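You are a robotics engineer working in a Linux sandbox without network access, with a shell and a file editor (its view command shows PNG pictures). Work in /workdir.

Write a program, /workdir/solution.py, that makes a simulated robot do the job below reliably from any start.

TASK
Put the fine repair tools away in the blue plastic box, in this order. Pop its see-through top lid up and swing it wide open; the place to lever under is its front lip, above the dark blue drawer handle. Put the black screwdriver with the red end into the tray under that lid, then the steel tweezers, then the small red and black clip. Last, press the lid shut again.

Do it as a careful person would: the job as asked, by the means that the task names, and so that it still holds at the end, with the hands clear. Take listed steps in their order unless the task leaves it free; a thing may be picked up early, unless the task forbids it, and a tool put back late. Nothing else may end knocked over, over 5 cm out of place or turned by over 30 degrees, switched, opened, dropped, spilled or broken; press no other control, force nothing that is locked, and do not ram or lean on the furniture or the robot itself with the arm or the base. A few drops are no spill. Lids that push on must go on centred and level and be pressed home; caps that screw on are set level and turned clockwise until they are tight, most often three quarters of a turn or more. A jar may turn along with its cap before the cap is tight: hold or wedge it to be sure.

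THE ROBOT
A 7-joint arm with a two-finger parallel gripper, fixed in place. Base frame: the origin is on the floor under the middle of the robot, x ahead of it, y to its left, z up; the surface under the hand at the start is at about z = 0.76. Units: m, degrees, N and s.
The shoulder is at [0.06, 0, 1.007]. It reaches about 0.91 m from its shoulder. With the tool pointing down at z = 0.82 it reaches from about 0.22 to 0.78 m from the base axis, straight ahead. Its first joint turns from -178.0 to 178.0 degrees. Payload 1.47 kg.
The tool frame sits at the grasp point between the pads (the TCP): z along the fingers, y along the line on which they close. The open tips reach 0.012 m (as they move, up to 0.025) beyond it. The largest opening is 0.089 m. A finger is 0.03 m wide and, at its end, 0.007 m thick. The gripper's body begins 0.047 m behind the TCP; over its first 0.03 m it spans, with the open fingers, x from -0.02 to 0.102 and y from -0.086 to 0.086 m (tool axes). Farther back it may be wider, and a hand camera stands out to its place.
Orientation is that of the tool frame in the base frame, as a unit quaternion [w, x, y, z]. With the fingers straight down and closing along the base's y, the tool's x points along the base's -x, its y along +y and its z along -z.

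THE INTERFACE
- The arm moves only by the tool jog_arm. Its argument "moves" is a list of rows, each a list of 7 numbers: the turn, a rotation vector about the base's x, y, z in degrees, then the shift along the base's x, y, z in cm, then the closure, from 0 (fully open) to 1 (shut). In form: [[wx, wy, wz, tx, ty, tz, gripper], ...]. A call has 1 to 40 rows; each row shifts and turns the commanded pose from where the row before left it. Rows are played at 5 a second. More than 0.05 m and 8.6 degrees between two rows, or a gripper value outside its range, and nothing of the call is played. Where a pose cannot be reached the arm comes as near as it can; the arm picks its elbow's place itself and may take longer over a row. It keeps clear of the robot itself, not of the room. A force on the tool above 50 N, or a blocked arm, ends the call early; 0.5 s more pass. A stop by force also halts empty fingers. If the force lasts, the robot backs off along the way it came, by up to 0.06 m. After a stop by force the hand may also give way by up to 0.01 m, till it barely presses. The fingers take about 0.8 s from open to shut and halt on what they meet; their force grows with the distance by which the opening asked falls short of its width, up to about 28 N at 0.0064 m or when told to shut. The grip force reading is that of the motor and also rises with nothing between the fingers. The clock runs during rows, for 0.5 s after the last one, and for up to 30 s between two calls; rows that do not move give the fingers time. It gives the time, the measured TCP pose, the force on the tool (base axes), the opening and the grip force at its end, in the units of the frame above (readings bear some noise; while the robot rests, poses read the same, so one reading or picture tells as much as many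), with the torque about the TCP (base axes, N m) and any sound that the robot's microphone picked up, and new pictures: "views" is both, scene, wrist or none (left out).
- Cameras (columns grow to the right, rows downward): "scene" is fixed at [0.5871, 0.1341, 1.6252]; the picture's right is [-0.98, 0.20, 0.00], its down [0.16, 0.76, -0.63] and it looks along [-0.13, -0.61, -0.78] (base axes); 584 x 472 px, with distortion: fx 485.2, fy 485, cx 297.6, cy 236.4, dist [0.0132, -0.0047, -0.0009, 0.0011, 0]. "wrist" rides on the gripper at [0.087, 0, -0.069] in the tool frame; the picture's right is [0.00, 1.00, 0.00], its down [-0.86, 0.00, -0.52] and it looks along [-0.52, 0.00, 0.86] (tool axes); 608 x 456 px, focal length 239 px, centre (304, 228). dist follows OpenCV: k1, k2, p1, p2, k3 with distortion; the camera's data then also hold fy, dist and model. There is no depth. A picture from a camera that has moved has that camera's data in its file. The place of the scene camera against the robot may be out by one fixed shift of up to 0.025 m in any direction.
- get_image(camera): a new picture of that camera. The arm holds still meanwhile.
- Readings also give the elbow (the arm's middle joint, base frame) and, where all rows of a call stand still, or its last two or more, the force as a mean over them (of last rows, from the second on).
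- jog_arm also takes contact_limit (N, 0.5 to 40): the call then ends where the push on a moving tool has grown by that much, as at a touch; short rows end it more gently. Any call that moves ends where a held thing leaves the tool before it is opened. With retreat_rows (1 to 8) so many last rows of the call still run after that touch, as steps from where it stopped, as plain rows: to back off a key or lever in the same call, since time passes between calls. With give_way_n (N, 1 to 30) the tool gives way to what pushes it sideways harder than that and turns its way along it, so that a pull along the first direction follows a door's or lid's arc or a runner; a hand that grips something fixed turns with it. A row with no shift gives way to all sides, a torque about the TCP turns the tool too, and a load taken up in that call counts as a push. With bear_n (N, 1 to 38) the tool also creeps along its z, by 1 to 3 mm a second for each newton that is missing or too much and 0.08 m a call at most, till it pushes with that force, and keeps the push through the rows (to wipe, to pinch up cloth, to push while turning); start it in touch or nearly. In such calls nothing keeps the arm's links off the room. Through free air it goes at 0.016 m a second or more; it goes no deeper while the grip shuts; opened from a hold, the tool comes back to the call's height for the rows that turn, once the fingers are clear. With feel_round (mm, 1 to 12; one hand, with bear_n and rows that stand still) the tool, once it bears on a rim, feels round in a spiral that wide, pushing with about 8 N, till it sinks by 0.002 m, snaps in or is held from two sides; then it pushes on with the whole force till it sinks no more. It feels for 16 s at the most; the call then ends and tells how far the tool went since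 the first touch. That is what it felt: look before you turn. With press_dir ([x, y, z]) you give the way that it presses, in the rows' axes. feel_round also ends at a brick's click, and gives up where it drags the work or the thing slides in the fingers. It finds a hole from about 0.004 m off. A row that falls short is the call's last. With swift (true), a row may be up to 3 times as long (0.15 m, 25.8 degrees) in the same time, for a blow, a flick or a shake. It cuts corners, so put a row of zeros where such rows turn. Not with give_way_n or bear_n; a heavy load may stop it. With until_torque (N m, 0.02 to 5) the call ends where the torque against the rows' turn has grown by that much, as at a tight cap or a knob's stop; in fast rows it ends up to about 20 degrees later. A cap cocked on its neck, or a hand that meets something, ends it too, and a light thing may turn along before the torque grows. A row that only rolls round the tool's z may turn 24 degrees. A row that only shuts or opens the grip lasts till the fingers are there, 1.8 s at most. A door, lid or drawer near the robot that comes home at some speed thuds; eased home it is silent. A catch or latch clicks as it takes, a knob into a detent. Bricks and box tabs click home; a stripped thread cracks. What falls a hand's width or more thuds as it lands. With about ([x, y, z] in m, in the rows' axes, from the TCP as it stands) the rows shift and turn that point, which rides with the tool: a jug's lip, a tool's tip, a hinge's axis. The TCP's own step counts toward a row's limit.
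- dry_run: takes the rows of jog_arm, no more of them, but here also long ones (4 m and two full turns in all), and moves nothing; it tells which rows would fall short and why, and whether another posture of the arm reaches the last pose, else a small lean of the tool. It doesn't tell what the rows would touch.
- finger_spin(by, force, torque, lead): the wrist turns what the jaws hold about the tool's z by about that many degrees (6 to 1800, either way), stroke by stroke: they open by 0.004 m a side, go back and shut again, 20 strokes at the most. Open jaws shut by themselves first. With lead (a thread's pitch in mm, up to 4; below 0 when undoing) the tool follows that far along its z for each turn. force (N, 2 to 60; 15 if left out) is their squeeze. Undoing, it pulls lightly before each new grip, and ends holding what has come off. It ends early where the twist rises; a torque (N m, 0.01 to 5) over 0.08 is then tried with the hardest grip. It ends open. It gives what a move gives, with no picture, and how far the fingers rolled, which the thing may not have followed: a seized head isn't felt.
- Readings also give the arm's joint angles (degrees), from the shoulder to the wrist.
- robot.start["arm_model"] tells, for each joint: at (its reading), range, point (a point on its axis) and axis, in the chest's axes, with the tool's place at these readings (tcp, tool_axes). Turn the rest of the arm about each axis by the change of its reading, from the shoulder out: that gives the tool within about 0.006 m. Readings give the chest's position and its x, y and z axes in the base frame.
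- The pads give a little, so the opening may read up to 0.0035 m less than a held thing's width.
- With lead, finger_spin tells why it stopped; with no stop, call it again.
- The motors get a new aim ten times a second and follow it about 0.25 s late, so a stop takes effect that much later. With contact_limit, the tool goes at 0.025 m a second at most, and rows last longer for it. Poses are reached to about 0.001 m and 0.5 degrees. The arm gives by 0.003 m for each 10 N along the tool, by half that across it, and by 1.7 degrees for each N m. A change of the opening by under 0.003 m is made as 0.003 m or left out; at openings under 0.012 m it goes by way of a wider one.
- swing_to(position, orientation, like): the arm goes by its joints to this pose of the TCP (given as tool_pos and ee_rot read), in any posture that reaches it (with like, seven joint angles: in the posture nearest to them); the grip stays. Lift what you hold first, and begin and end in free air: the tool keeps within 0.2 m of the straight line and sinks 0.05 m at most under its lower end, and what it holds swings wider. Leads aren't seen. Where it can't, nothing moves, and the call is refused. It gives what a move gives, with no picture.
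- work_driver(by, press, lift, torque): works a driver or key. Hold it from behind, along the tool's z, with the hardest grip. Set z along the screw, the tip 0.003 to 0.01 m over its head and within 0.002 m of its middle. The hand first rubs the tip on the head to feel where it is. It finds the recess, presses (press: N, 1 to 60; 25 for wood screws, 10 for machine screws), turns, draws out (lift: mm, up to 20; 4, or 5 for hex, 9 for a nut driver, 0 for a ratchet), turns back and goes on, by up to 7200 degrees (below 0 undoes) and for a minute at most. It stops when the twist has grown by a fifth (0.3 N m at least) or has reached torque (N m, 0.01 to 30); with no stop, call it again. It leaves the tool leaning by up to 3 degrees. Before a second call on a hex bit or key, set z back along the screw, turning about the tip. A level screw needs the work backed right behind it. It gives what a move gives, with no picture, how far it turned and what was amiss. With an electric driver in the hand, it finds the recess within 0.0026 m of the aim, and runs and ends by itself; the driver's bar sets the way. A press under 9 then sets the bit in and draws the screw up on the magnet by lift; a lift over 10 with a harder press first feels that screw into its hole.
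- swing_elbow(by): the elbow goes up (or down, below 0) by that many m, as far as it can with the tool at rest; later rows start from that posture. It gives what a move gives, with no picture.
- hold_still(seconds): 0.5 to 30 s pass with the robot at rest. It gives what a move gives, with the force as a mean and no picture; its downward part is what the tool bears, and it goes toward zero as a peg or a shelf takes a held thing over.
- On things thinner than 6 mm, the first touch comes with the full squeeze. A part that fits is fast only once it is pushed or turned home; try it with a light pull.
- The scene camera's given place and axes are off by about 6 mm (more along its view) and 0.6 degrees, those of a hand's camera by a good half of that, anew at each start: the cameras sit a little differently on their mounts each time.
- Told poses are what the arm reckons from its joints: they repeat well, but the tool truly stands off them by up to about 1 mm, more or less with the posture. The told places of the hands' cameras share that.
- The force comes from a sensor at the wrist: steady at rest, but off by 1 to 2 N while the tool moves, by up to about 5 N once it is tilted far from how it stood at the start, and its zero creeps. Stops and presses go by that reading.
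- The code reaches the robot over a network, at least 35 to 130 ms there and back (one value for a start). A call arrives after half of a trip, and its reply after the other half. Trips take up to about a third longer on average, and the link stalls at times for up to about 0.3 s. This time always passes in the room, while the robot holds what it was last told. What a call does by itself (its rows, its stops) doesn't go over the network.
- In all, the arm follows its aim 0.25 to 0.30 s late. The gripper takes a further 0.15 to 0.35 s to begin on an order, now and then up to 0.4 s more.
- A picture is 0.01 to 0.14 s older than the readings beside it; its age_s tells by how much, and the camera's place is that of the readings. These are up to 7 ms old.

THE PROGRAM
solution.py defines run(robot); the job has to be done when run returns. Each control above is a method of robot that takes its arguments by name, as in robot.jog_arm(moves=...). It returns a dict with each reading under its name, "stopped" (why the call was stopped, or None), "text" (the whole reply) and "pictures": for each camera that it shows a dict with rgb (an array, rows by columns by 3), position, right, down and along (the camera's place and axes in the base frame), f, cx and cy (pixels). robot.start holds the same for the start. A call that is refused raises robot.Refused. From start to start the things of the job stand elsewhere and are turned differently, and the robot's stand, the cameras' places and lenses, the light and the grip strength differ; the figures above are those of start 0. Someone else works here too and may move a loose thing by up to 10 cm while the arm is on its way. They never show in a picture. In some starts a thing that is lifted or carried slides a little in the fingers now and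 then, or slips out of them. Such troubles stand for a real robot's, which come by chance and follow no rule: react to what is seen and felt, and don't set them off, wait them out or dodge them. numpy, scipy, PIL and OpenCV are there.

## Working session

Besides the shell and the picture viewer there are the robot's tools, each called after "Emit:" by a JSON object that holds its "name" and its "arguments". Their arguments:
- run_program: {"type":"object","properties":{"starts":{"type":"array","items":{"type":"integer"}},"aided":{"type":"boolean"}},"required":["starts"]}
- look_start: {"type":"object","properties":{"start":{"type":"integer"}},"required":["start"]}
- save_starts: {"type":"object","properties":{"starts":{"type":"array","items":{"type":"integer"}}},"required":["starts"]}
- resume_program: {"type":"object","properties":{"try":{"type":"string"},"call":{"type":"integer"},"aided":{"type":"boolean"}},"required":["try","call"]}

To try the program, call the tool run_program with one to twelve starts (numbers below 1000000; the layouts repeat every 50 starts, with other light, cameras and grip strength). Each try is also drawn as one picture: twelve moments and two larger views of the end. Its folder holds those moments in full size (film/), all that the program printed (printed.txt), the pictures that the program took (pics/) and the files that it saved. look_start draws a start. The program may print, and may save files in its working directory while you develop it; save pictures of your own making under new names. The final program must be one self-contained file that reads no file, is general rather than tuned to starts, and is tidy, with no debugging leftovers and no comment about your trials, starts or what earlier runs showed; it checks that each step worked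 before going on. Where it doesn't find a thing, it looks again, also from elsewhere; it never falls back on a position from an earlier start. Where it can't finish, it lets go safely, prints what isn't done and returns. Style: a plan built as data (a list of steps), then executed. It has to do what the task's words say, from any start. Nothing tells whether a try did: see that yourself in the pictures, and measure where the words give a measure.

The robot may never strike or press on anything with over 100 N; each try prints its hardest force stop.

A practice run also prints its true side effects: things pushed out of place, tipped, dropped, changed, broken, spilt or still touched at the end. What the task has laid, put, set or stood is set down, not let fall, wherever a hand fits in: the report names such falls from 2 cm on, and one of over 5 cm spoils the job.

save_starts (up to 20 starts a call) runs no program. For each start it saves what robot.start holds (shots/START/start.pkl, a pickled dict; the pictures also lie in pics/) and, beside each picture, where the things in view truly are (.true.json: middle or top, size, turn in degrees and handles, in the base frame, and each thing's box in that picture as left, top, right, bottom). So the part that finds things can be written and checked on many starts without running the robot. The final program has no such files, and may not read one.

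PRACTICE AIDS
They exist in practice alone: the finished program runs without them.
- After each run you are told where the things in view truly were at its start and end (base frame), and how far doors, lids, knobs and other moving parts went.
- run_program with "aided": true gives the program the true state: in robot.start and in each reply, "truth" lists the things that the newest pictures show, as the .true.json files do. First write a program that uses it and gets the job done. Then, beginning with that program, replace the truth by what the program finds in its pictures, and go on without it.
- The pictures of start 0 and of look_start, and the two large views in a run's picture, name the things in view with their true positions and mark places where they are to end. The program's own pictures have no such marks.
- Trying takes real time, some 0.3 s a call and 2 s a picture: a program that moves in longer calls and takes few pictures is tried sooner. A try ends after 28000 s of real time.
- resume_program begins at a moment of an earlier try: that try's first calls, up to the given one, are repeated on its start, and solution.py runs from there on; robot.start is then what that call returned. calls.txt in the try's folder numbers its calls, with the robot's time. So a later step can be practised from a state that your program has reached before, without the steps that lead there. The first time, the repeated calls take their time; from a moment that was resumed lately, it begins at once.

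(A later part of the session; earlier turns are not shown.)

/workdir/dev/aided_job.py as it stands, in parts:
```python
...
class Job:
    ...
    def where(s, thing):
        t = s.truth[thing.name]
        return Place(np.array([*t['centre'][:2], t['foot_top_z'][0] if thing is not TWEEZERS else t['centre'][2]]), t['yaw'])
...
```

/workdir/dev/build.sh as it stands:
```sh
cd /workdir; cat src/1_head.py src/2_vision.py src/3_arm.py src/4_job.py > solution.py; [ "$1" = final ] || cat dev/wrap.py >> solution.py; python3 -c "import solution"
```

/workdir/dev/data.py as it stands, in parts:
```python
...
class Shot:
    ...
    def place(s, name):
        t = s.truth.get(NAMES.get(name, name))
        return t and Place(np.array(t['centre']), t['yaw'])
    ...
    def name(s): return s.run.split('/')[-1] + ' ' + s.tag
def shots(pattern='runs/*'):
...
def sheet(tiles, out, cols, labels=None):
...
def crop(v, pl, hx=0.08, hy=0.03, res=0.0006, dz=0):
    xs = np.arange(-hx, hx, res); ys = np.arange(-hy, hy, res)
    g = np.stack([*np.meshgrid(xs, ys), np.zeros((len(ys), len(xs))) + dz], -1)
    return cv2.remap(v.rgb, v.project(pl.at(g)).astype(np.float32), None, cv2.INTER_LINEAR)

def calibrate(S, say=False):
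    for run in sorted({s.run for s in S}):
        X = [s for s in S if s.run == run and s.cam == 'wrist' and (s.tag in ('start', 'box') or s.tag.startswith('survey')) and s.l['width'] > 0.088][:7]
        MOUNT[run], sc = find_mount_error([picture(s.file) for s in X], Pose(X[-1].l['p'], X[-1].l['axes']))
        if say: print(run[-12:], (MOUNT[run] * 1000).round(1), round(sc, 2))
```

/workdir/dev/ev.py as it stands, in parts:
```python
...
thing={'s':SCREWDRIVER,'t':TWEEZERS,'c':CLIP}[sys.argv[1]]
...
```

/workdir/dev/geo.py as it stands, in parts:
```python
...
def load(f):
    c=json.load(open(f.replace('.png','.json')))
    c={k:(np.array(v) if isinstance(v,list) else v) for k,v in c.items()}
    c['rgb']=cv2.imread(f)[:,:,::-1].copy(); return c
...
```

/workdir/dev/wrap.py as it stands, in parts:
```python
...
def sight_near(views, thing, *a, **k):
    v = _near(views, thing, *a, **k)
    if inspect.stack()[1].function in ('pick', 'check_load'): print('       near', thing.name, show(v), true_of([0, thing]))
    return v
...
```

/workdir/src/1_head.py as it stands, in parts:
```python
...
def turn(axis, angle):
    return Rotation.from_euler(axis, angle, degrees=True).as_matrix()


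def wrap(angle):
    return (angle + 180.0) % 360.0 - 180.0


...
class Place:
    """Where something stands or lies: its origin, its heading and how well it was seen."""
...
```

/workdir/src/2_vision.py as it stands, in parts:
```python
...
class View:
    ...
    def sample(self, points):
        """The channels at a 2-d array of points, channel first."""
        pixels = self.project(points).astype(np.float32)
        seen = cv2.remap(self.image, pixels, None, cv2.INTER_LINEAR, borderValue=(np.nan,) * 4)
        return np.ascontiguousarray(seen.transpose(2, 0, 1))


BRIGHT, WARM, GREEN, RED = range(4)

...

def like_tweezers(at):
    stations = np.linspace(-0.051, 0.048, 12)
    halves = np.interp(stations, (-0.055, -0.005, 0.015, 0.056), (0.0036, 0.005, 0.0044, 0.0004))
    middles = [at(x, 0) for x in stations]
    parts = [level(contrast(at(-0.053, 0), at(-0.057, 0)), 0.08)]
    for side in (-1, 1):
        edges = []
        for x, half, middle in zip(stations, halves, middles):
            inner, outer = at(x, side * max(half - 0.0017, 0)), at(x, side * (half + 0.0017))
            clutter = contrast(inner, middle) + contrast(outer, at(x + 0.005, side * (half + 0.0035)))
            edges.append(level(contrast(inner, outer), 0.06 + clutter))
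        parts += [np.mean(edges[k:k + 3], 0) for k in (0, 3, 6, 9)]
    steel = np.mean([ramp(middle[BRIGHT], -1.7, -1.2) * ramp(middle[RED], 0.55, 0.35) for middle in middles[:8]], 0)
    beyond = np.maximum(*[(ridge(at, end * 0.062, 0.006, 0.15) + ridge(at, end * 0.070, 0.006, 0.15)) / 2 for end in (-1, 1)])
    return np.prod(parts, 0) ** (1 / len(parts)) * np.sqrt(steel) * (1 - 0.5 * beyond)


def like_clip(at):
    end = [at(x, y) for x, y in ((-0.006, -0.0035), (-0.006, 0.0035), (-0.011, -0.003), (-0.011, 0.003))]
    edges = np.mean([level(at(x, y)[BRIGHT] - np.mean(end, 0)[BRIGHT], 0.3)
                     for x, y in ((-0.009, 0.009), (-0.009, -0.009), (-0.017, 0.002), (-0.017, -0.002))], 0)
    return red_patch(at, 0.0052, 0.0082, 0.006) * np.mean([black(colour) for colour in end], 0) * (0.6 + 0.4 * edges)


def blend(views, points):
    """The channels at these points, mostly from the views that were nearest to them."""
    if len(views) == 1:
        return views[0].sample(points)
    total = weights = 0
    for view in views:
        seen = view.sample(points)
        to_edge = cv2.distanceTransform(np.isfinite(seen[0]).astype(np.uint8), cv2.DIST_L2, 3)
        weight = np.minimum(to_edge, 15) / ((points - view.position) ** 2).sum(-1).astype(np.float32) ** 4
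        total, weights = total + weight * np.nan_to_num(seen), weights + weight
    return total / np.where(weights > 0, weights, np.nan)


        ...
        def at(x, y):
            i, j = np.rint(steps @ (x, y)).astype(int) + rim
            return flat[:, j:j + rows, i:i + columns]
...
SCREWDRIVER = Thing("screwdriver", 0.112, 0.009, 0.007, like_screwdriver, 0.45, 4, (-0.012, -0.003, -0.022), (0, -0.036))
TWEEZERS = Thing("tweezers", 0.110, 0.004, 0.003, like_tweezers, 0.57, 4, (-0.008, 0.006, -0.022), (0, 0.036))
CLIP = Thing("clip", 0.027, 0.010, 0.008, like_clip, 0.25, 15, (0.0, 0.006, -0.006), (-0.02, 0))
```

```bash
cd /workdir && cat dev/data.py dev/ev.py dev/wrap.py dev/sum.py; ls runs | head -80; ls shots | wc -l
```

```text
import json, glob, pickle, os, sys, numpy as np, cv2
sys.path.insert(0, '/workdir')
np.set_printoptions(precision=4, suppress=True, linewidth=200)
SRC = ''.join(open(f'/workdir/src/{f}').read() for f in ('1_head.py', '2_vision.py'))
exec(compile(SRC, 'src', 'exec'), globals())
def picture(f):
    c = json.load(open(f[:-4] + '.json'))
    c = {k: (np.array(v) if isinstance(v, list) else v) for k, v in c.items()}
    c['rgb'] = cv2.imread(f)[:, :, ::-1].copy(); return c
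MOUNT = {}
NAMES = {'screwdriver': 'precision screwdriver', 'tweezers': 'steel tweezers', 'clip': 'red clip'}
class Shot:
    def __init__(s, run, l, cam, file): s.run, s.tag, s.l, s.cam, s.file, s.truth = run, l['tag'], l, cam, file, l['known']
    @property
    def view(s):
        p = picture(s.file); v = View(p, MOUNT.get(s.run, np.zeros(3)), s.l['width']); v.rgb = p['rgb']; return v
    @property
    def box(s):
        l = s.truth['organiser lid']; ax = l['axis']; yaw = np.degrees(np.arctan2(-ax[0], ax[1]))
        return Place(np.array(l['pivot']) - turn('z', yaw) @ HINGE, yaw)
    @property
    def lid(s): return s.truth['organiser lid']['now']
    def place(s, name):
        t = s.truth.get(NAMES.get(name, name))
        return t and Place(np.array(t['centre']), t['yaw'])
    @property
    def name(s): return s.run.split('/')[-1] + ' ' + s.tag
def shots(pattern='runs/*'):
    out = []
    for run in sorted(glob.glob('/workdir/' + pattern)):
        if not os.path.exists(run + '/log.pkl'): continue
        L = pickle.load(open(run + '/log.pkl', 'rb'))
        if not isinstance(L, list) or not L or not L[-1].get('known'): continue
        for cam in ('wrist', 'scene'):
            files = sorted(glob.glob(f'{run}/pics/*_{cam}.png')); ls = [l for l in L if cam in l['cams']]
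            if len(files) != len(ls): print('mismatch', run, cam, len(files), len(ls)); continue
            out += [Shot(run, l, cam, f) for l, f in zip(ls, files)]
    return out
def sheet(tiles, out, cols, labels=None):
    H = max(t.shape[0] for t in tiles); W = max(t.shape[1] for t in tiles)
    o = np.zeros((H * ((len(tiles) + cols - 1) // cols), W * min(cols, len(tiles)), 3), np.uint8)
    for k, t in enumerate(tiles):
        t = np.clip(t, 0, 255).astype(np.uint8)
        if t.ndim == 2: t = np.dstack([t] * 3)
        t = np.ascontiguousarray(t)
        if labels: cv2.putText(t, labels[k], (2, 10), 0, 0.35, (255, 255, 0), 1)
        o[(k // cols) * H:(k // cols) * H + t.shape[0], (k % cols) * W:(k % cols) * W + t.shape[1]] = t
    cv2.imwrite('/workdir/' + out, o[:, :, ::-1])
def crop(v, pl, hx=0.08, hy=0.03, res=0.0006, dz=0):
    xs = np.arange(-hx, hx, res); ys = np.arange(-hy, hy, res)
    g = np.stack([*np.meshgrid(xs, ys), np.zeros((len(ys), len(xs))) + dz], -1)
    return cv2.remap(v.rgb, v.project(pl.at(g)).astype(np.float32), None, cv2.INTER_LINEAR)

def calibrate(S, say=False):
    for run in sorted({s.run for s in S}):
        X = [s for s in S if s.run == run and s.cam == 'wrist' and (s.tag in ('start', 'box') or s.tag.startswith('survey')) and s.l['width'] > 0.088][:7]
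        MOUNT[run], sc = find_mount_error([picture(s.file) for s in X], Pose(X[-1].l['p'], X[-1].l['axes']))
        if say: print(run[-12:], (MOUNT[run] * 1000).round(1), round(sc, 2))
exec(open('/workdir/dev/data.py').read())
import time
thing={'s':SCREWDRIVER,'t':TWEEZERS,'c':CLIP}[sys.argv[1]]
tags=sys.argv[2].split(',')
S=[s for s in shots(sys.argv[3] if len(sys.argv)>3 else 'runs/*') if s.cam=='wrist']; calibrate(S)
R=[]
for s in S:
    kind=s.tag.split(' ')[0]
    if kind not in tags or (kind in('far','near','down') and thing.name not in s.tag) or (kind=='tray' and s.tag!='tray red clip'): continue
    t=s.place(thing.name)
    if t is None: continue
    v=s.view
    if kind=='tray':
        if abs(t.p[2]-0.83)>0.01: continue
        c=sightings([v],thing,s.box.at([0,0,TRAY_FLOOR]),(0.07,0.07))
    else:
        v=v.without(s.box.at(block((-.091,.087),(-.077,.077),(0,.1),1)))
        if kind.startswith('survey'): c=sightings([v],thing,np.array([0.52,-0.33,TABLE]),(0.36,0.45),5)
        else: c=sightings([v],thing,np.r_[t.p[:2],TABLE],(0.13,0.13))
    ok=[np.linalg.norm((p.p-t.p)[:2])<0.02 for p in c]
    tr=[p for p,o in zip(c,ok) if o]; fa=[p for p,o in zip(c,ok) if not o]
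    vis=np.isfinite(v.sample(t.at([[[-thing.length/2,0,0],[0,0,0],[thing.length/2,0,0]]]))[0]).sum()
    R.append((s,v,vis,t,tr[0] if tr else None,fa[0],kind))
for kind in tags:
    X=[r for r in R if r[6]==kind and r[2]==3]
    if not X: continue
    print(kind,'true',np.sort([r[4].score if r[4] else 0 for r in X]).round(2)[:12],'false',np.sort([r[5].score for r in R if r[6]==kind]).round(2)[::-1][:6])
    e=np.array([[*(((r[4].p-r[3].p)*[1,1,0])@r[0].l['axes'][:,:2]*1000),*(r[3].local(r[4].p)[:2]*1000),wrap(r[4].yaw-r[3].yaw)] for r in X if r[4]])
    print('   err tool xy, thing xy, yaw: mean',e.mean(0).round(1),'sd',e.std(0).round(1),'max',np.abs(e).max(0).round(1),len(e))
fa=sorted(R,key=lambda r:-r[5].score)[:18]; lo=sorted([r for r in R if r[2]==3],key=lambda r:r[4].score if r[4] else 0)[:12]
sheet([crop(r[1],r[5],dz=thing.seen_at) for r in fa]+[crop(r[1],r[4] or r[3],dz=thing.seen_at) for r in lo],'v/a.png',6,[f'F {r[5].score:.2f} {r[0].name[4:20]}' for r in fa]+[f'T {r[4].score if r[4] else 0:.2f} {r[0].name[4:20]}' for r in lo])

# ======================= development logging only
import pickle, inspect, time, traceback
LOG, KNOWN = [], {}
NAMES = {'screwdriver': 'precision screwdriver', 'tweezers': 'steel tweezers', 'clip': 'red clip'}
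def note(arm, tag, cams):
    r = arm.reply
    for x in r.get('truth') or []:
        old = KNOWN.get(x['name'])
        if old and x['name'] in (*NAMES.values(), 'blue organiser box') and np.linalg.norm(np.subtract(old['centre'], x['centre'])) > 0.004 and x['centre'][2] < 0.81:
            print('   MOVED', x['name'], old['centre'], old.get('yaw'), '->', x['centre'], x.get('yaw'), x.get('tilt'), 'at', tag)
        KNOWN[x['name']] = x
    LOG.append(dict(tag=tag, truth=r.get('truth'), known=dict(KNOWN), p=arm.pose.p, axes=arm.pose.axes, width=arm.width, clock=r['clock'], cams={c: 0 for c in cams}))
_picture = Arm.picture
def picture(arm):
    p = _picture(arm); tag = '?'
    for f in inspect.stack()[1:5]:
        v = f.frame.f_locals; n = NAMES.get(getattr(v.get('thing'), 'name', ''), '')
        t = {'survey': 'survey', 'look_closer': 'far ' + n, 'pick': ('near ' if v.get('height', 0) > 0.02 else 'down ') + n, 'check_load': 'over ' + n, 'is_stowed': 'tray ' + n,
             'box_is_found': 'box', 'lid_is_up': 'lifted', 'lid_is_wide_open': 'opened', 'lid_is_shut': 'shut'}.get(f.function)
        if t: tag = t; break
    note(arm, tag, ['wrist']); return p
Arm.picture = picture
def show(v):
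    if isinstance(v, Place): return f"[{v.p[0]:.4f} {v.p[1]:.4f} {v.p[2]:.3f} y{v.yaw:.0f} s{v.score:.2f}]"
    if isinstance(v, Pose):
        l, t = lean_and_twist(v.axes); return f"<{v.at(TIPS).round(4).tolist()} h{t:.0f} pitch{np.degrees(np.arcsin(-v.axes[2,0])):.0f} side{np.degrees(np.arcsin(v.axes[2,1])):.0f} spare{spare_reach(v):.3f}>"
    if isinstance(v, (list, tuple)): return ' '.join(show(x) for x in v)
    if isinstance(v, float): return f"{v:.4f}"
    return str(v)
ARM = []
def trace(owner, name, extra=lambda a: ''):
    f = getattr(owner, name) if owner else globals()[name]
    def g(*a, **k):
        v = f(*a, **k); r = ARM[0].reply
        print(f"{r['clock']:6.1f} {name} {' '.join(x.name for x in a if isinstance(x, Thing))} -> {show(v)} {extra(a)}"); return v
    if owner: setattr(owner, name, g)
    else: globals()[name] = g
def state(a):
    r = ARM[0].reply; return f"{show(ARM[0].pose)} F{r['ft_force']} w{r['grip_width']} j{np.round(r['joint angles']).astype(int).tolist()} {(r['stopped'] or '')[:18]} {r.get('heard', '')}"
def true_of(a):
    t = KNOWN.get(NAMES[a[1].name]); return f"true {t['centre']} {t['yaw']} tilt {t.get('tilt')}" if t else ''
for n in ('raised_lid', 'find_mount_error'): trace(None, n)
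trace(Job, 'look_at_box', lambda a: f"{show(a[0].box)} lid {a[0].lid} true {KNOWN.get('organiser lid', {}).get('now')} {KNOWN.get('blue organiser box', {}).get('centre')}")
trace(Job, 'grip_for', lambda a: show(a[2])); trace(Job, 'lay_pose'); trace(Job, 'look_closer', true_of)
trace(Job, 'check_load', lambda a: f"load {show(Place(a[0].arm.pose.at(a[0].load.mean(0)), 0))} {true_of(a)}")
trace(Arm, 'raise_elbow', state); trace(Arm, 'touch', state); trace(Arm, 'feel', state)
_sightings, _near = sightings, sight_near
def sightings(views, thing, *a):
    v = _sightings(views, thing, *a); print('       sightings', thing.name, show(v[:4]), true_of([0, thing])); return v
def sight_near(views, thing, *a, **k):
    v = _near(views, thing, *a, **k)
    if inspect.stack()[1].function in ('pick', 'check_load'): print('       near', thing.name, show(v), true_of([0, thing]))
    return v
_let_go = Job.let_go
def let_go(job):
    print('   TROUBLE', traceback.format_exc().strip().split('\n')[-1], state(0), job.arm.reply['stopped']); _let_go(job)
Job.let_go = let_go
_init = Arm.__init__
def init(arm, robot):
    _init(arm, robot); ARM.append(arm); note(arm, 'start', ['scene', 'wrist'])
Arm.__init__ = init
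_run = run
def run(robot):
    t = time.process_time()
    try: _run(robot)
    except Exception: traceback.print_exc()
    finally:
        pickle.dump(LOG, open('log.pkl', 'wb')); print('cpu', round(time.process_time() - t), 'clock', ARM[0].reply['clock']); print('\n' * 3000)
import sys,glob,re
for f in sorted(glob.glob(f'/workdir/runs/{sys.argv[1]}*/printed.txt'),key=lambda f:int(f.split('start')[1].split('/')[0])):
    L=[l.rstrip() for l in open(f) if l.strip()]
    print('==',f.split('/')[-2],L[-2][:60],'|',L[-1])
    for l in L:
        if re.search('TROUBLE|MOVED|Traceback|Error',l) or ('look_closer' in l and '-> None' in l): print('   ',re.sub(r' F\[.*?\]| spare[-\d.]+|<run_path>.','',l.strip())[:175])
003_start0
004_start0
005_start0
006_start0
007_start0
008_start0
008_start14
009_start1
009_start10
009_start2
009_start28
009_start4
009_start5
009_start6
009_start9
010_start10
010_start2
011_start12
011_start14
011_start20
011_start23
011_start25
011_start26
011_start3
011_start36
011_start37
011_start7
40
```

```bash
cd /workdir && grep -v '^$' runs/011_start25/printed.txt | head -80
```

```text
   3.3 raise_elbow  -> None <[0.2796, -0.0995, 0.976] h11 pitch-0 side-0 spare0.357> F[-0.4, -0.7, 0.2] w0.0888 j[-34, -49, 7, 150, 5, 79, 139]  
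   6.7 raise_elbow  -> None <[0.2796, -0.3609, 0.9747] h-0 pitch0 side-0 spare0.228> F[-0.2, -0.4, 0.1] w0.0888 j[-47, -10, -11, 122, -2, 68, 123]  
  10.2 raise_elbow  -> None <[0.2798, -0.6201, 0.9759] h-0 pitch0 side-0 spare0.020> F[-0.2, -0.2, 0.4] w0.0888 j[-62, 43, -17, 51, 11, 87, 105]  
  13.4 raise_elbow  -> None <[0.4304, -0.5493, 0.9754] h-0 pitch-0 side0 spare0.014> F[-0.4, -0.2, 0.3] w0.0888 j[-49, 46, -16, 46, 11, 90, 120]  
  16.6 raise_elbow  -> None <[0.4796, -0.3298, 0.975] h-0 pitch0 side-0 spare0.133> F[0.3, -0.3, -0.1] w0.0888 j[-25, 12, -15, 98, 3, 71, 140]  
  19.9 raise_elbow  -> None <[0.56, -0.1295, 0.9748] h20 pitch0 side0 spare0.147> F[-0.2, -0.5, -0.1] w0.0888 j[-11, 8, -4, 102, 1, 70, 145]  
  20.8 find_mount_error  -> [-0.0054321   0.00283951  0.0037037 ] 1.2544 
  31.5 raise_elbow  -> None <[0.4314, -0.3835, 0.9984] h-28 pitch25 side-0 spare0.237> F[-0.2, 0.2, 0.1] w0.0888 j[-26, -8, -22, 125, 8, 39, 154]  
  32.4 raised_lid  -> 45.0000 0.0 
  32.4 look_at_box  -> None [0.5220 -0.4678 0.760 y0 s0.41] lid 0.0 true -0.0 [0.525, -0.47, 0.804]
  45.1 feel  -> True <[0.4576, -0.4689, 0.8742] h90 pitch0 side-80 spare0.227> F[-0.1, 0.3, 0.5] w0.0888 j[-42, 36, -33, 116, 111, 87, -53] stopped in row 13: 
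  45.1 touch  -> -0.0014 <[0.4576, -0.4689, 0.8742] h90 pitch0 side-80 spare0.227> F[-0.1, 0.3, 0.5] w0.0888 j[-42, 36, -33, 116, 111, 87, -53] stopped in row 13: 
  48.4 feel  -> False <[0.4589, -0.4679, 0.9105] h90 pitch-0 side-80 spare0.233> F[0.2, 0.4, 0.2] w0.0888 j[-41, 31, -35, 117, 108, 84, -50]  
  58.3 feel  -> False <[0.5797, -0.4682, 1.029] h91 pitch0 side-55 spare0.139> F[-0.2, -0.1, -0.1] w0.0888 j[-24, 25, -38, 94, 79, 58, -7]  
  66.9 raise_elbow  -> None <[0.4311, -0.3843, 0.9988] h-28 pitch25 side0 spare0.237> F[0.0, -0.3, 0.3] w0.0888 j[-18, -8, -30, 124, 7, 39, 155]  
  67.7 raised_lid  -> 67.0000 0.27267295 
  67.7 look_at_box  -> None [0.5215 -0.4671 0.760 y0 s0.60] lid 67.0 true 68.1 [0.525, -0.47, 0.804]
  85.9 feel  -> False <[0.6374, -0.4658, 0.9632] h90 pitch-0 side-85 spare0.152> F[-0.5, 0.2, 0.0] w0.0 j[-24, 42, -38, 99, 127, 75, -39]  
  95.3 raise_elbow  -> None <[0.4298, -0.3813, 0.9971] h-28 pitch25 side-0 spare0.240> F[-0.4, -0.2, -0.2] w0.0 j[-14, -9, -34, 125, 5, 39, 156]  
  98.4 raised_lid  -> 85.0000 0.27463168 
  98.4 look_at_box  -> None [0.5218 -0.4671 0.760 y0 s0.60] lid 85.0 true 90.1 [0.525, -0.47, 0.804]
 115.5 feel  -> False <[0.6367, -0.4671, 0.9622] h90 pitch0 side-85 spare0.151> F[-0.4, 0.1, 0.0] w0.0 j[-20, 44, -44, 99, 130, 78, -37]  
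 125.0 raise_elbow  -> None <[0.431, -0.3833, 0.9972] h-28 pitch25 side0 spare0.236> F[-0.4, -0.2, 0.1] w0.0 j[-6, -9, -41, 124, 4, 39, 157]  
 128.2 raised_lid  -> 85.0000 0.3733103 
 128.2 look_at_box  -> None [0.5220 -0.4671 0.760 y0 s0.61] lid 85.0 true 90.1 [0.525, -0.47, 0.804]
 145.6 feel  -> False <[0.6363, -0.4666, 0.9617] h90 pitch0 side-85 spare0.151> F[0.2, 0.1, 0.5] w0.0 j[74, -83, -95, 102, 24, 5, -18]  
 155.2 raise_elbow  -> None <[0.4318, -0.3832, 0.997] h-28 pitch25 side0 spare0.237> F[-0.1, -0.1, -0.3] w0.0 j[-2, -10, -45, 124, 3, 39, 158]  
 158.3 raised_lid  -> 85.0000 0.30230594 
 158.3 look_at_box  -> None [0.5218 -0.4673 0.760 y0 s0.61] lid 85.0 true 90.1 [0.525, -0.47, 0.804]
Not done: swing the lid wide open; put the screwdriver into the tray; put the tweezers into the tray; put the clip into the tray; press the lid shut.
cpu 11 clock 158.3
```

```bash
cd /workdir && time python3 dev/ev.py t far,near,tray 'runs/01*'
```

```text
far true [0.   0.   0.46 0.52 0.53 0.54 0.61 0.66 0.67 0.68 0.68 0.68] false [0.64 0.64 0.57 0.57 0.56 0.56]
   err tool xy, thing xy, yaw: mean [ 0.6 -0.2 -0.7 -0.1  0.2] sd [1.4 1.4 1.6 1.1 1.8] max [2.5 3.4 4.  2.7 6. ] 15
near true [0.   0.64 0.69 0.69 0.7  0.71 0.71 0.71 0.72 0.74 0.75] false [0.55 0.53 0.52 0.5  0.5  0.5 ]
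   err tool xy, thing xy, yaw: mean [-0.9 -0.   0.2 -0.4 -0.5] sd [1.2 0.8 1.4 0.7 0.7] max [2.9 1.4 2.9 1.5 2. ] 10
tray true [0.51 0.52 0.52 0.63 0.64 0.65 0.66 0.68 0.69 0.69] false [0.53 0.52 0.51 0.51 0.5  0.5 ]
   err tool xy, thing xy, yaw: mean [  1.    0.1  -0.7   0.8 -18.1] sd [ 3.1  1.7  2.6  2.8 53. ] max [  8.4   3.5   7.9   5.  177. ] 10
real	2m50.145s
user	2m47.850s
sys	0m1.537s
```

View /workdir/v/a.png

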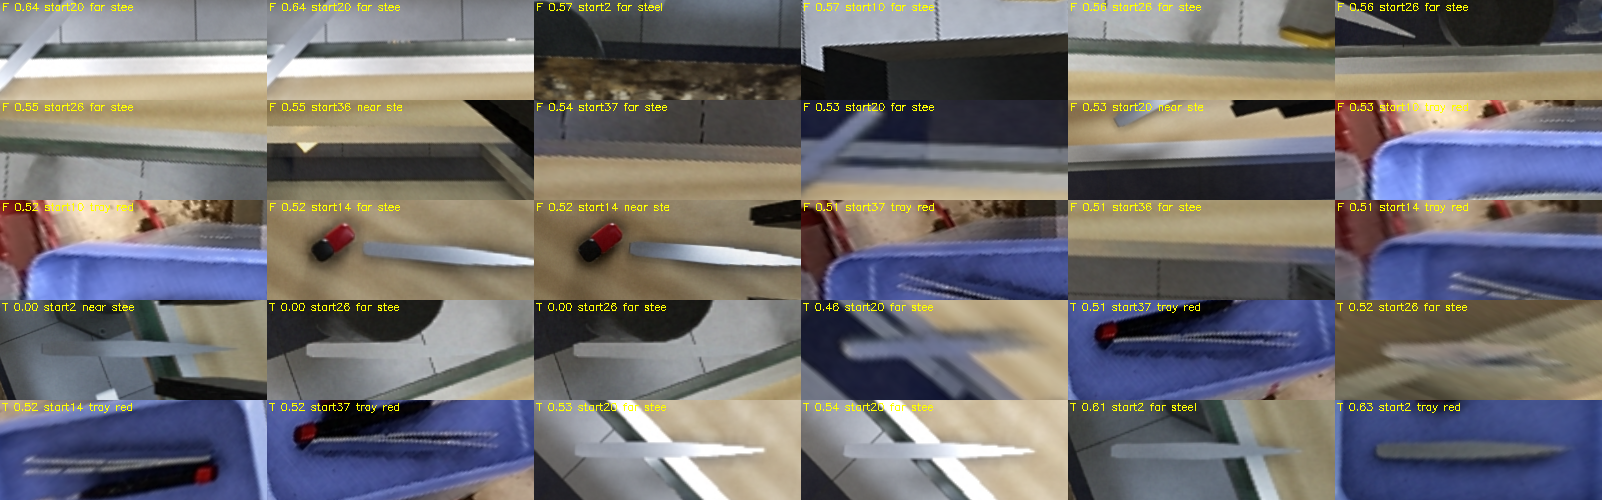

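```bash
cd /workdir && cat > dev/tw1.py <<'E'
exec(open('/workdir/dev/data.py').read())
S=[s for s in shots('runs/*') if s.cam=='wrist']; calibrate(S)
T=[];L=[]
for run in sys.argv[1:]:
  n=0
  for s in S:
    if not s.run.endswith(run): continue
    t=s.place('tweezers')
    if t is None or t.p[2]>0.77: continue
    v=s.view
    vis=np.isfinite(v.sample(t.at([[[-.05,0,0],[0,0,0],[.05,0,0]]]))[0]).sum()
    d=v.position-t.p
    if vis<3 or np.linalg.norm(d)>0.45 or any(np.linalg.norm(d-e)<0.02 for e in globals().setdefault('seen'+run,[])): continue
    globals()['seen'+run].append(d)
    T.append(crop(v,t,dz=0.003)); L.append(f"{run[4:]} {s.tag[:6]} {np.round(d*100).astype(int).tolist()}")
sheet(T,'v/a.png',6,L)
E
python3 dev/tw1.py 011_start26 011_start20 010_start2 011_start7 011_start23
python3 - <<'E'
import json,glob
for k in range(40):
    f=glob.glob(f'/workdir/shots/{k}/pics/*scene*.true.json')
    if not f: continue
    d=json.load(open(f[0])); d=d if isinstance(d,list) else d.get('things',d)
    o={x['name']:x for x in d}
    print(k,*[ (n[:5],o[n]['centre'][:2],o[n].get('yaw')) for n in ('blue organiser box','steel tweezers','red clip') if n in o])
E
```

```text
0 ('steel', [0.487, -0.177], 24.0) ('red c', [0.348, -0.187], -44.0)
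1 ('steel', [0.366, -0.507], 174.0) ('red c', [0.388, -0.211], 164.0)
2 ('steel', [0.49, -0.109], -159.0) ('red c', [0.232, -0.31], 176.0)
3 ('steel', [0.354, -0.329], -165.0) ('red c', [0.244, -0.421], -16.0)
4 ('steel', [0.448, -0.274], 92.0) ('red c', [0.243, -0.085], 90.0)
5 ('steel', [0.531, -0.223], -90.0) ('red c', [0.3, -0.191], 176.0)
6 ('steel', [0.568, -0.097], -145.0) ('red c', [0.458, -0.374], 108.0)
7 ('steel', [0.375, -0.439], -50.0) ('red c', [0.495, -0.284], 98.0)
8 ('steel', [0.234, -0.466], 6.0) ('red c', [0.428, -0.298], 30.0)
9 ('steel', [0.452, -0.419], -5.0) ('red c', [0.303, -0.523], 23.0)
10 ('steel', [0.272, -0.248], 62.0) ('red c', [0.259, -0.354], 78.0)
11 ('steel', [0.321, -0.124], 162.0) ('red c', [0.334, -0.358], -66.0)
12 ('steel', [0.371, -0.5], 102.0) ('red c', [0.213, -0.427], 10.0)
13 ('red c', [0.353, -0.38], 6.0)
14 ('steel', [0.352, -0.514], -117.0) ('red c', [0.384, -0.447], -158.0)
15 ('steel', [0.548, -0.097], 127.0) ('red c', [0.425, -0.31], 164.0)
16 ('steel', [0.456, -0.211], 137.0) ('red c', [0.273, -0.501], -40.0)
17 ('steel', [0.41, -0.204], -51.0) ('red c', [0.403, -0.49], -169.0)
18 ('steel', [0.421, -0.115], -170.0) ('red c', [0.385, -0.157], -63.0)
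19 ('steel', [0.473, -0.312], 137.0) ('red c', [0.39, -0.623], -94.0)
20 ('steel', [0.463, -0.371], -136.0) ('red c', [0.208, -0.596], -158.0)
21 ('steel', [0.486, -0.323], -51.0) ('red c', [0.32, -0.561], 33.0)
22 ('steel', [0.275, -0.48], 79.0) ('red c', [0.249, -0.547], 161.0)
23 ('steel', [0.383, -0.274], 0.0) ('red c', [0.212, -0.103], 31.0)
24 ('steel', [0.272, -0.164], -73.0) ('red c', [0.326, -0.474], -19.0)
25 ('blue ', [0.525, -0.47], -90.0) ('steel', [0.502, -0.181], 95.0) ('red c', [0.447, -0.295], 83.0)
26 ('blue ', [0.525, -0.52], -90.0) ('steel', [0.498, -0.128], 110.0) ('red c', [0.327, -0.33], 32.0)
27 ('steel', [0.305, -0.096], -70.0) ('red c', [0.533, -0.281], 155.0)
28 ('steel', [0.441, -0.413], 90.0) ('red c', [0.455, -0.165], -55.0)
29 ('red c', [0.342, -0.421], -77.0)
30 ('steel', [0.322, -0.437], 72.0) ('red c', [0.277, -0.529], 60.0)
31 ('steel', [0.37, -0.375], 61.0) ('red c', [0.283, -0.421], 54.0)
32 ('steel', [0.393, -0.236], -62.0) ('red c', [0.317, -0.549], -67.0)
33 ('steel', [0.388, -0.244], -116.0) ('red c', [0.295, -0.309], -100.0)
34 ('steel', [0.403, -0.313], 178.0) ('red c', [0.555, -0.291], 106.0)
35 ('steel', [0.391, -0.453], 86.0) ('red c', [0.439, -0.261], 34.0)
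36 ('steel', [0.373, -0.154], -66.0) ('red c', [0.211, -0.293], -95.0)
37 ('red c', [0.396, -0.593], -159.0)
38 ('steel', [0.407, -0.062], 110.0) ('red c', [0.428, -0.236], 173.0)
39 ('steel', [0.427, -0.288], -160.0) ('red c', [0.316, -0.65], -85.0)
```

View /workdir/v/a.png

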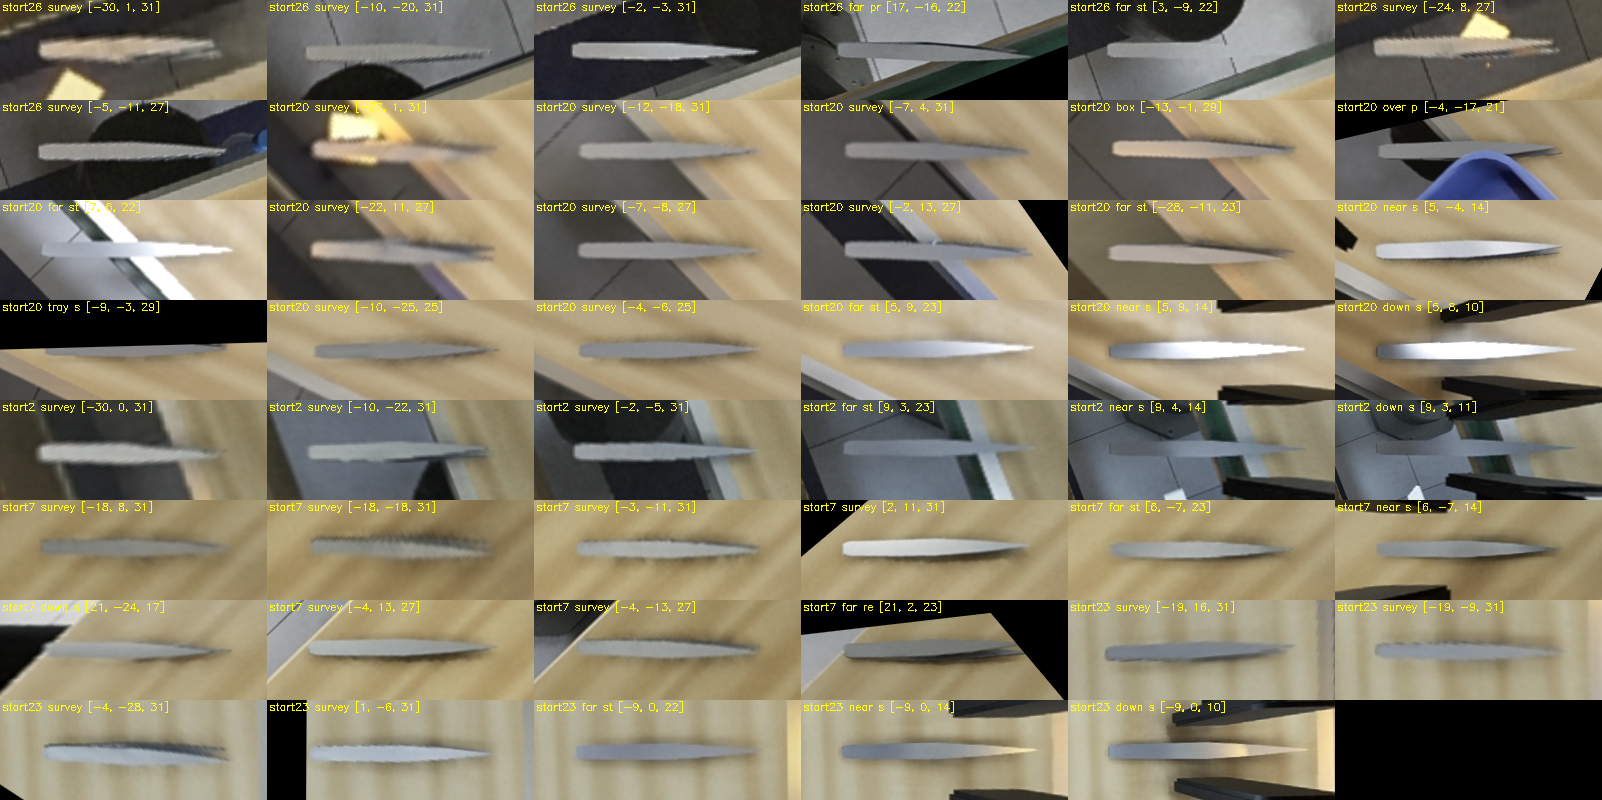

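```bash
cd /workdir && cat > dev/tw2.py <<'E'
exec(open('/workdir/dev/data.py').read())
S=[s for s in shots('runs/*') if s.cam=='wrist']; calibrate(S)
def edge_field(flat, cell, sigma=0.0006, noise=0.02, reach=0.002):
    k=max(sigma/cell,0.3)
    sm=cv2.GaussianBlur(np.ascontiguousarray(flat[:3].transpose(1,2,0)),(0,0),k)
    gy,gx=np.gradient(sm,cell*1000,axis=(0,1))
    g=np.nan_to_num(gx+1j*gy)
    e=(np.abs(g)**2).sum(-1).astype(np.float32); n=2*int(round(reach/cell))+1
    return (g**2).sum(-1)/(cv2.dilate(e,np.ones((n,n)))+noise**2)
acc=[];T=[];L=[]
for s in S:
    if not (s.tag in('far steel tweezers','near steel tweezers')): continue
    t=s.place('tweezers'); v=s.view
    if t is None or t.p[2]>0.77 or np.linalg.norm(v.position-t.p)>0.27: continue
    p=sight_near([v],TWEEZERS,t,0.005)
    xs=np.arange(-.08,.08,.00025); ys=np.arange(-.015,.01501,.00025)
    g=np.stack([*np.meshgrid(xs,ys),np.zeros((len(ys),len(xs)))+.003],-1)
    f=edge_field(v.sample(p.at(g)),.00025)
    if p.score>0.62: acc.append(-f.real)
    T.append(np.dstack([np.clip(-f.real,0,1),np.abs(f)*0.3,np.clip(f.real,0,1)])*255); L.append(f'{s.name[4:22]} {p.score:.2f}')
m=np.mean(acc,0); print(len(acc),len(T))
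for x in np.arange(-.054,.06,.006):
    c=m[:,np.abs(xs-x)<0.001].mean(1); h=len(ys)//2; print(round(x*1000), round(ys[c[:h].argmax()]*1000,2), round(ys[h+c[h:].argmax()]*1000,2), c.max().round(2))
c=m[np.abs(ys)<0.002].mean(0); print('end',xs[c.argmin()],c.min())
sheet([np.dstack([np.clip(m,0,1),m*0,np.clip(-m,0,1)])*255]+T[::2][:20],'v/a.png',3,['mean']+L[::2])
E
python3 dev/tw2.py
```

```text
39 51
-54 -4.0 3.75 0.26
-48 -4.5 4.25 0.73
-42 -4.5 4.25 0.77
-36 -4.5 4.5 0.77
-30 -4.75 4.5 0.76
-24 -4.75 4.5 0.82
-18 -4.75 4.75 0.79
-12 -5.0 5.0 0.8
-6 -5.0 5.0 0.8
0 -5.0 5.0 0.79
6 -4.75 4.75 0.78
12 -4.25 4.25 0.75
18 -4.0 4.0 0.78
24 -3.5 3.75 0.75
30 -3.0 3.25 0.74
36 -2.5 2.75 0.7
42 -2.0 2.0 0.64
48 -1.5 1.75 0.64
54 -1.25 1.5 0.42
end -0.05474999999999998 -0.32265824
```

View /workdir/v/a.png

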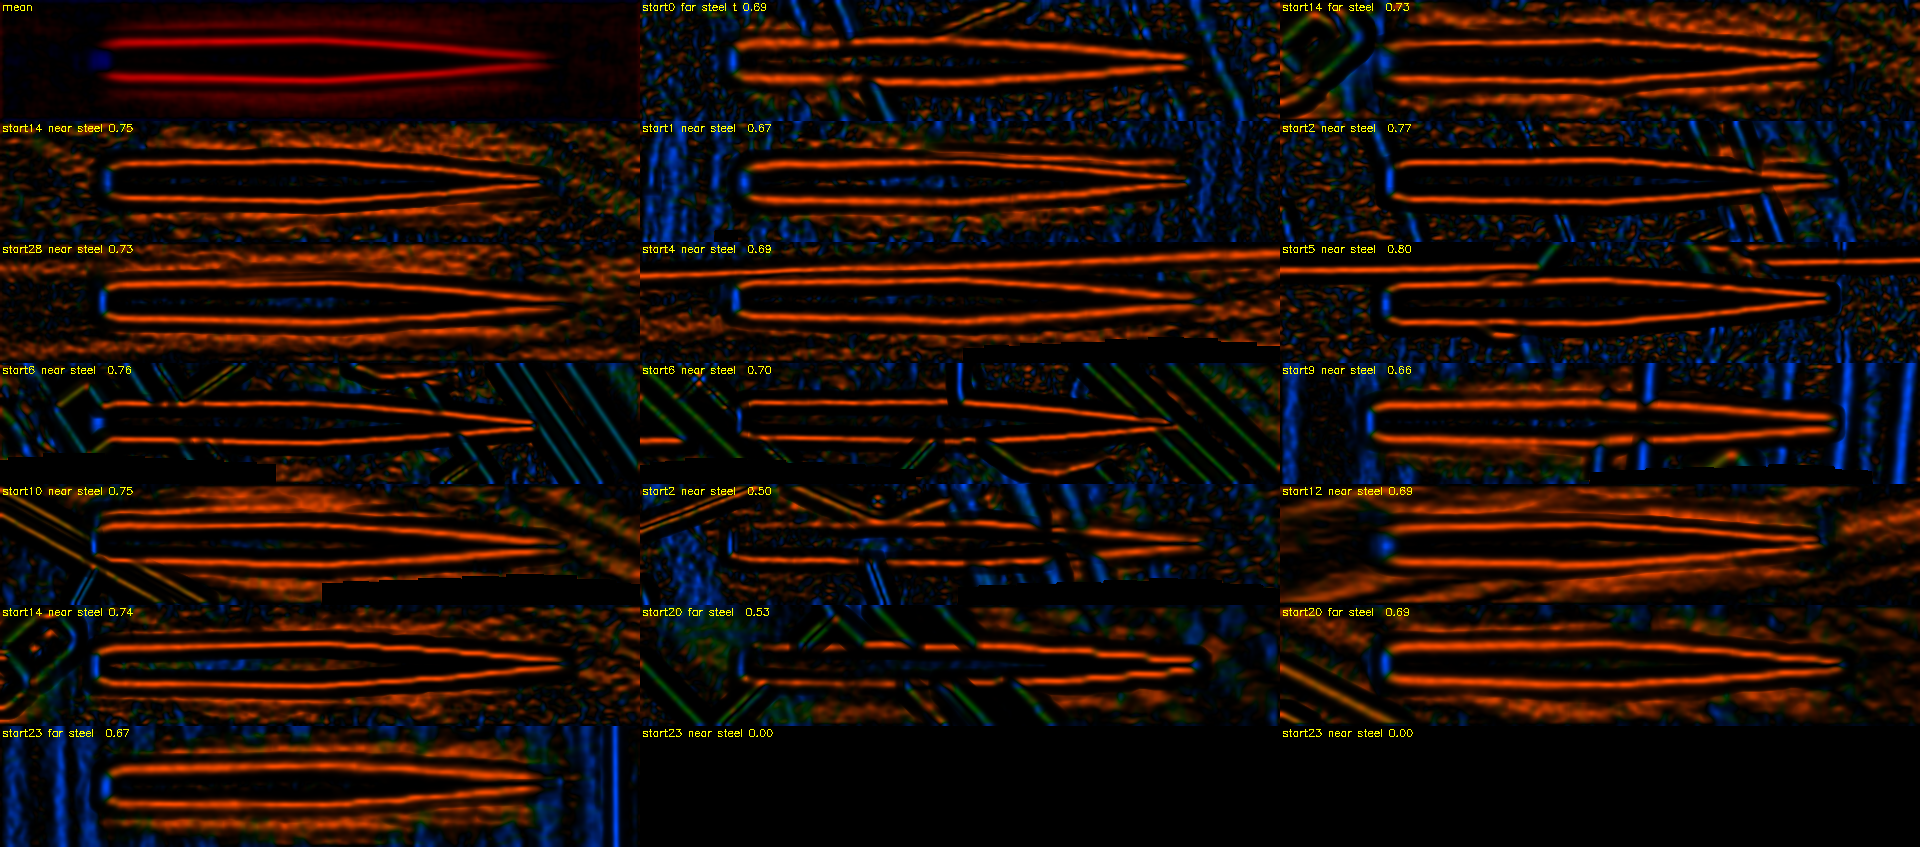

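```bash
cd /workdir && cp src/2_vision.py dev/2_vision_v1.py && python3 - <<'E'
import re
p='src/2_vision.py'; s=open(p).read()
a=s.index('def like_tweezers'); b=s.index('def like_clip')
s=s[:a]+'''def like_tweezers(at):
    def lengthwise(xs, side, half_widths=(0.0041, 0.005, 0.005, 0.0011)):
        ys = side * np.interp(xs, (-0.052, -0.012, 0.002, 0.054), half_widths)
        return sum(at(x, y)[EDGE] for x, y in zip(xs, ys)) / len(xs)

    sides = [lengthwise(np.linspace(first, first + 0.029, 6), side) for first in (-0.05, -0.015, 0.02) for side in (-1, 1)]
    blunt_end = -(at(-0.055, -0.0015)[EDGE] + at(-0.055, 0.0015)[EDGE]) / 2
    outline = (sum(sides) + 2 * np.min(sides, 0) + blunt_end) / 9
    strays = [lengthwise(np.linspace(-0.047, 0.007, 7), 0),
              lengthwise([0.062, 0.066, 0.070], 0),
              *[lengthwise([-0.061, -0.065, -0.069], side) for side in (-1, 1)]]
    return outline - 0.2 * np.maximum(strays, 0).sum(0)


'''+s[b:]
a=s.index('def blend'); b=s.index('def sight_near')
s=s[:a]+'''def edges(colours, cell):
    """How crisp an edge runs through each cell of a flat picture, as a vector of twice its angle."""
    smooth = cv2.GaussianBlur(np.dstack(colours[:RED]), (0, 0), max(0.0007 / cell, 0.5))
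    down, right = np.nan_to_num(np.gradient(smooth, axis=(0, 1))) * np.float32(0.001 / cell)
    nearby = cv2.dilate((down ** 2 + right ** 2).sum(-1), np.ones((2 * round(0.0018 / cell) + 1,) * 2))
    return np.array([(down ** 2 - right ** 2).sum(-1), (-2 * down * right).sum(-1)]) / (nearby + 0.02 ** 2)


def blend(views, points, cell):
    """The colours and edges on a level grid of points, mostly from the views that were nearest."""
    total = weights = 0
    for view in views:
        seen = view.sample(points)
        to_border = cv2.distanceTransform(np.isfinite(seen[0]).astype(np.uint8), cv2.DIST_L2, 3)
        weight = np.minimum(to_border, 15) / ((points - view.position) ** 2).sum(-1).astype(np.float32) ** 4
        total, weights = total + weight * np.nan_to_num(np.r_[seen, edges(seen, cell)]), weights + weight
    flat = total / np.where(weights > 0, weights, np.nan)
    return flat[:EDGE + 1], np.nan_to_num(flat[EDGE:])


def best_matches(views, thing, centre, half_sizes, yaws, cell, count=1):
    """The likeliest places of a thing on the level of centre, within half_sizes of it."""
    rim = int((thing.length / 2 + 0.022) / cell)
    columns, rows = (2 * int(half / cell) + 1 for half in half_sizes)
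    xs, ys = (cell * (np.arange(n + 2 * rim) - n // 2 - rim) for n in (columns, rows))
    grid = centre + np.dstack([*np.meshgrid(xs, ys), np.full((len(ys), len(xs)), thing.seen_at)])
    flat, all_edges = blend(views, grid, cell)
    best, headings = np.zeros((2, rows, columns))
    for yaw in yaws:
        steps = turn("z", yaw)[:2, :2] / cell
        flat[EDGE] = np.tensordot(turn("z", 2 * yaw)[:2, 0].astype(np.float32), all_edges, 1)

        def at(x, y):
            i, j = np.rint(steps @ (x, y)).astype(int) + rim
            return flat[:, j:j + rows, i:i + columns]
        scores = thing.likeness(at)
        headings[scores > best] = yaw
        best = np.fmax(best, scores)
    places, apart = [], int(0.03 / cell)
    for _ in range(count):
        j, i = np.unravel_index(best.argmax(), best.shape)
        places.append(Place(centre + [xs[i + rim], ys[j + rim], 0], wrap(headings[j, i]), best[j, i]))
        best[max(j - apart, 0):j + apart, max(i - apart, 0):i + apart] = 0
    return places


'''+s[b:]
s=s.replace('BRIGHT, WARM, GREEN, RED = range(4)','BRIGHT, WARM, GREEN, RED, EDGE = range(5)')
s=s.replace('like_tweezers, 0.57, 4,','like_tweezers, 0.4, 3,')
open(p,'w').write(s)
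E
time python3 dev/ev.py t far,near,tray 'runs/0*'
```

```text
far true [0.   0.   0.   0.39 0.43 0.44 0.62 0.62 0.63 0.68 0.69 0.72] false [0.49 0.42 0.4  0.4  0.39 0.38]
   err tool xy, thing xy, yaw: mean [-0.1 -0.1  0.3 -0.1  0.1] sd [2.4 1.  2.4 0.9 1. ] max [8.5 2.7 8.5 2.9 4. ] 24
near true [0.49 0.64 0.65 0.66 0.67 0.69 0.7  0.7  0.71 0.73 0.73 0.73] false [0.51 0.43 0.42 0.4  0.4  0.39]
   err tool xy, thing xy, yaw: mean [-0.7 -0.1  0.5 -0.1 -0.2] sd [2.5 0.6 2.5 0.6 0.5] max [7.4 1.1 7.4 1.1 1.5] 21
tray true [0.   0.   0.43 0.57 0.61 0.69 0.69 0.7  0.72 0.72 0.74 0.74] false [0.63 0.6  0.58 0.57 0.57 0.55]
   err tool xy, thing xy, yaw: mean [-0.2 -0.4 -0.2  0.  -0.2] sd [1.9 1.  1.8 1.5 1.1] max [4.9 2.2 3.6 4.3 1.5] 16
real	1m30.395s
user	1m27.212s
sys	0m3.593s
```

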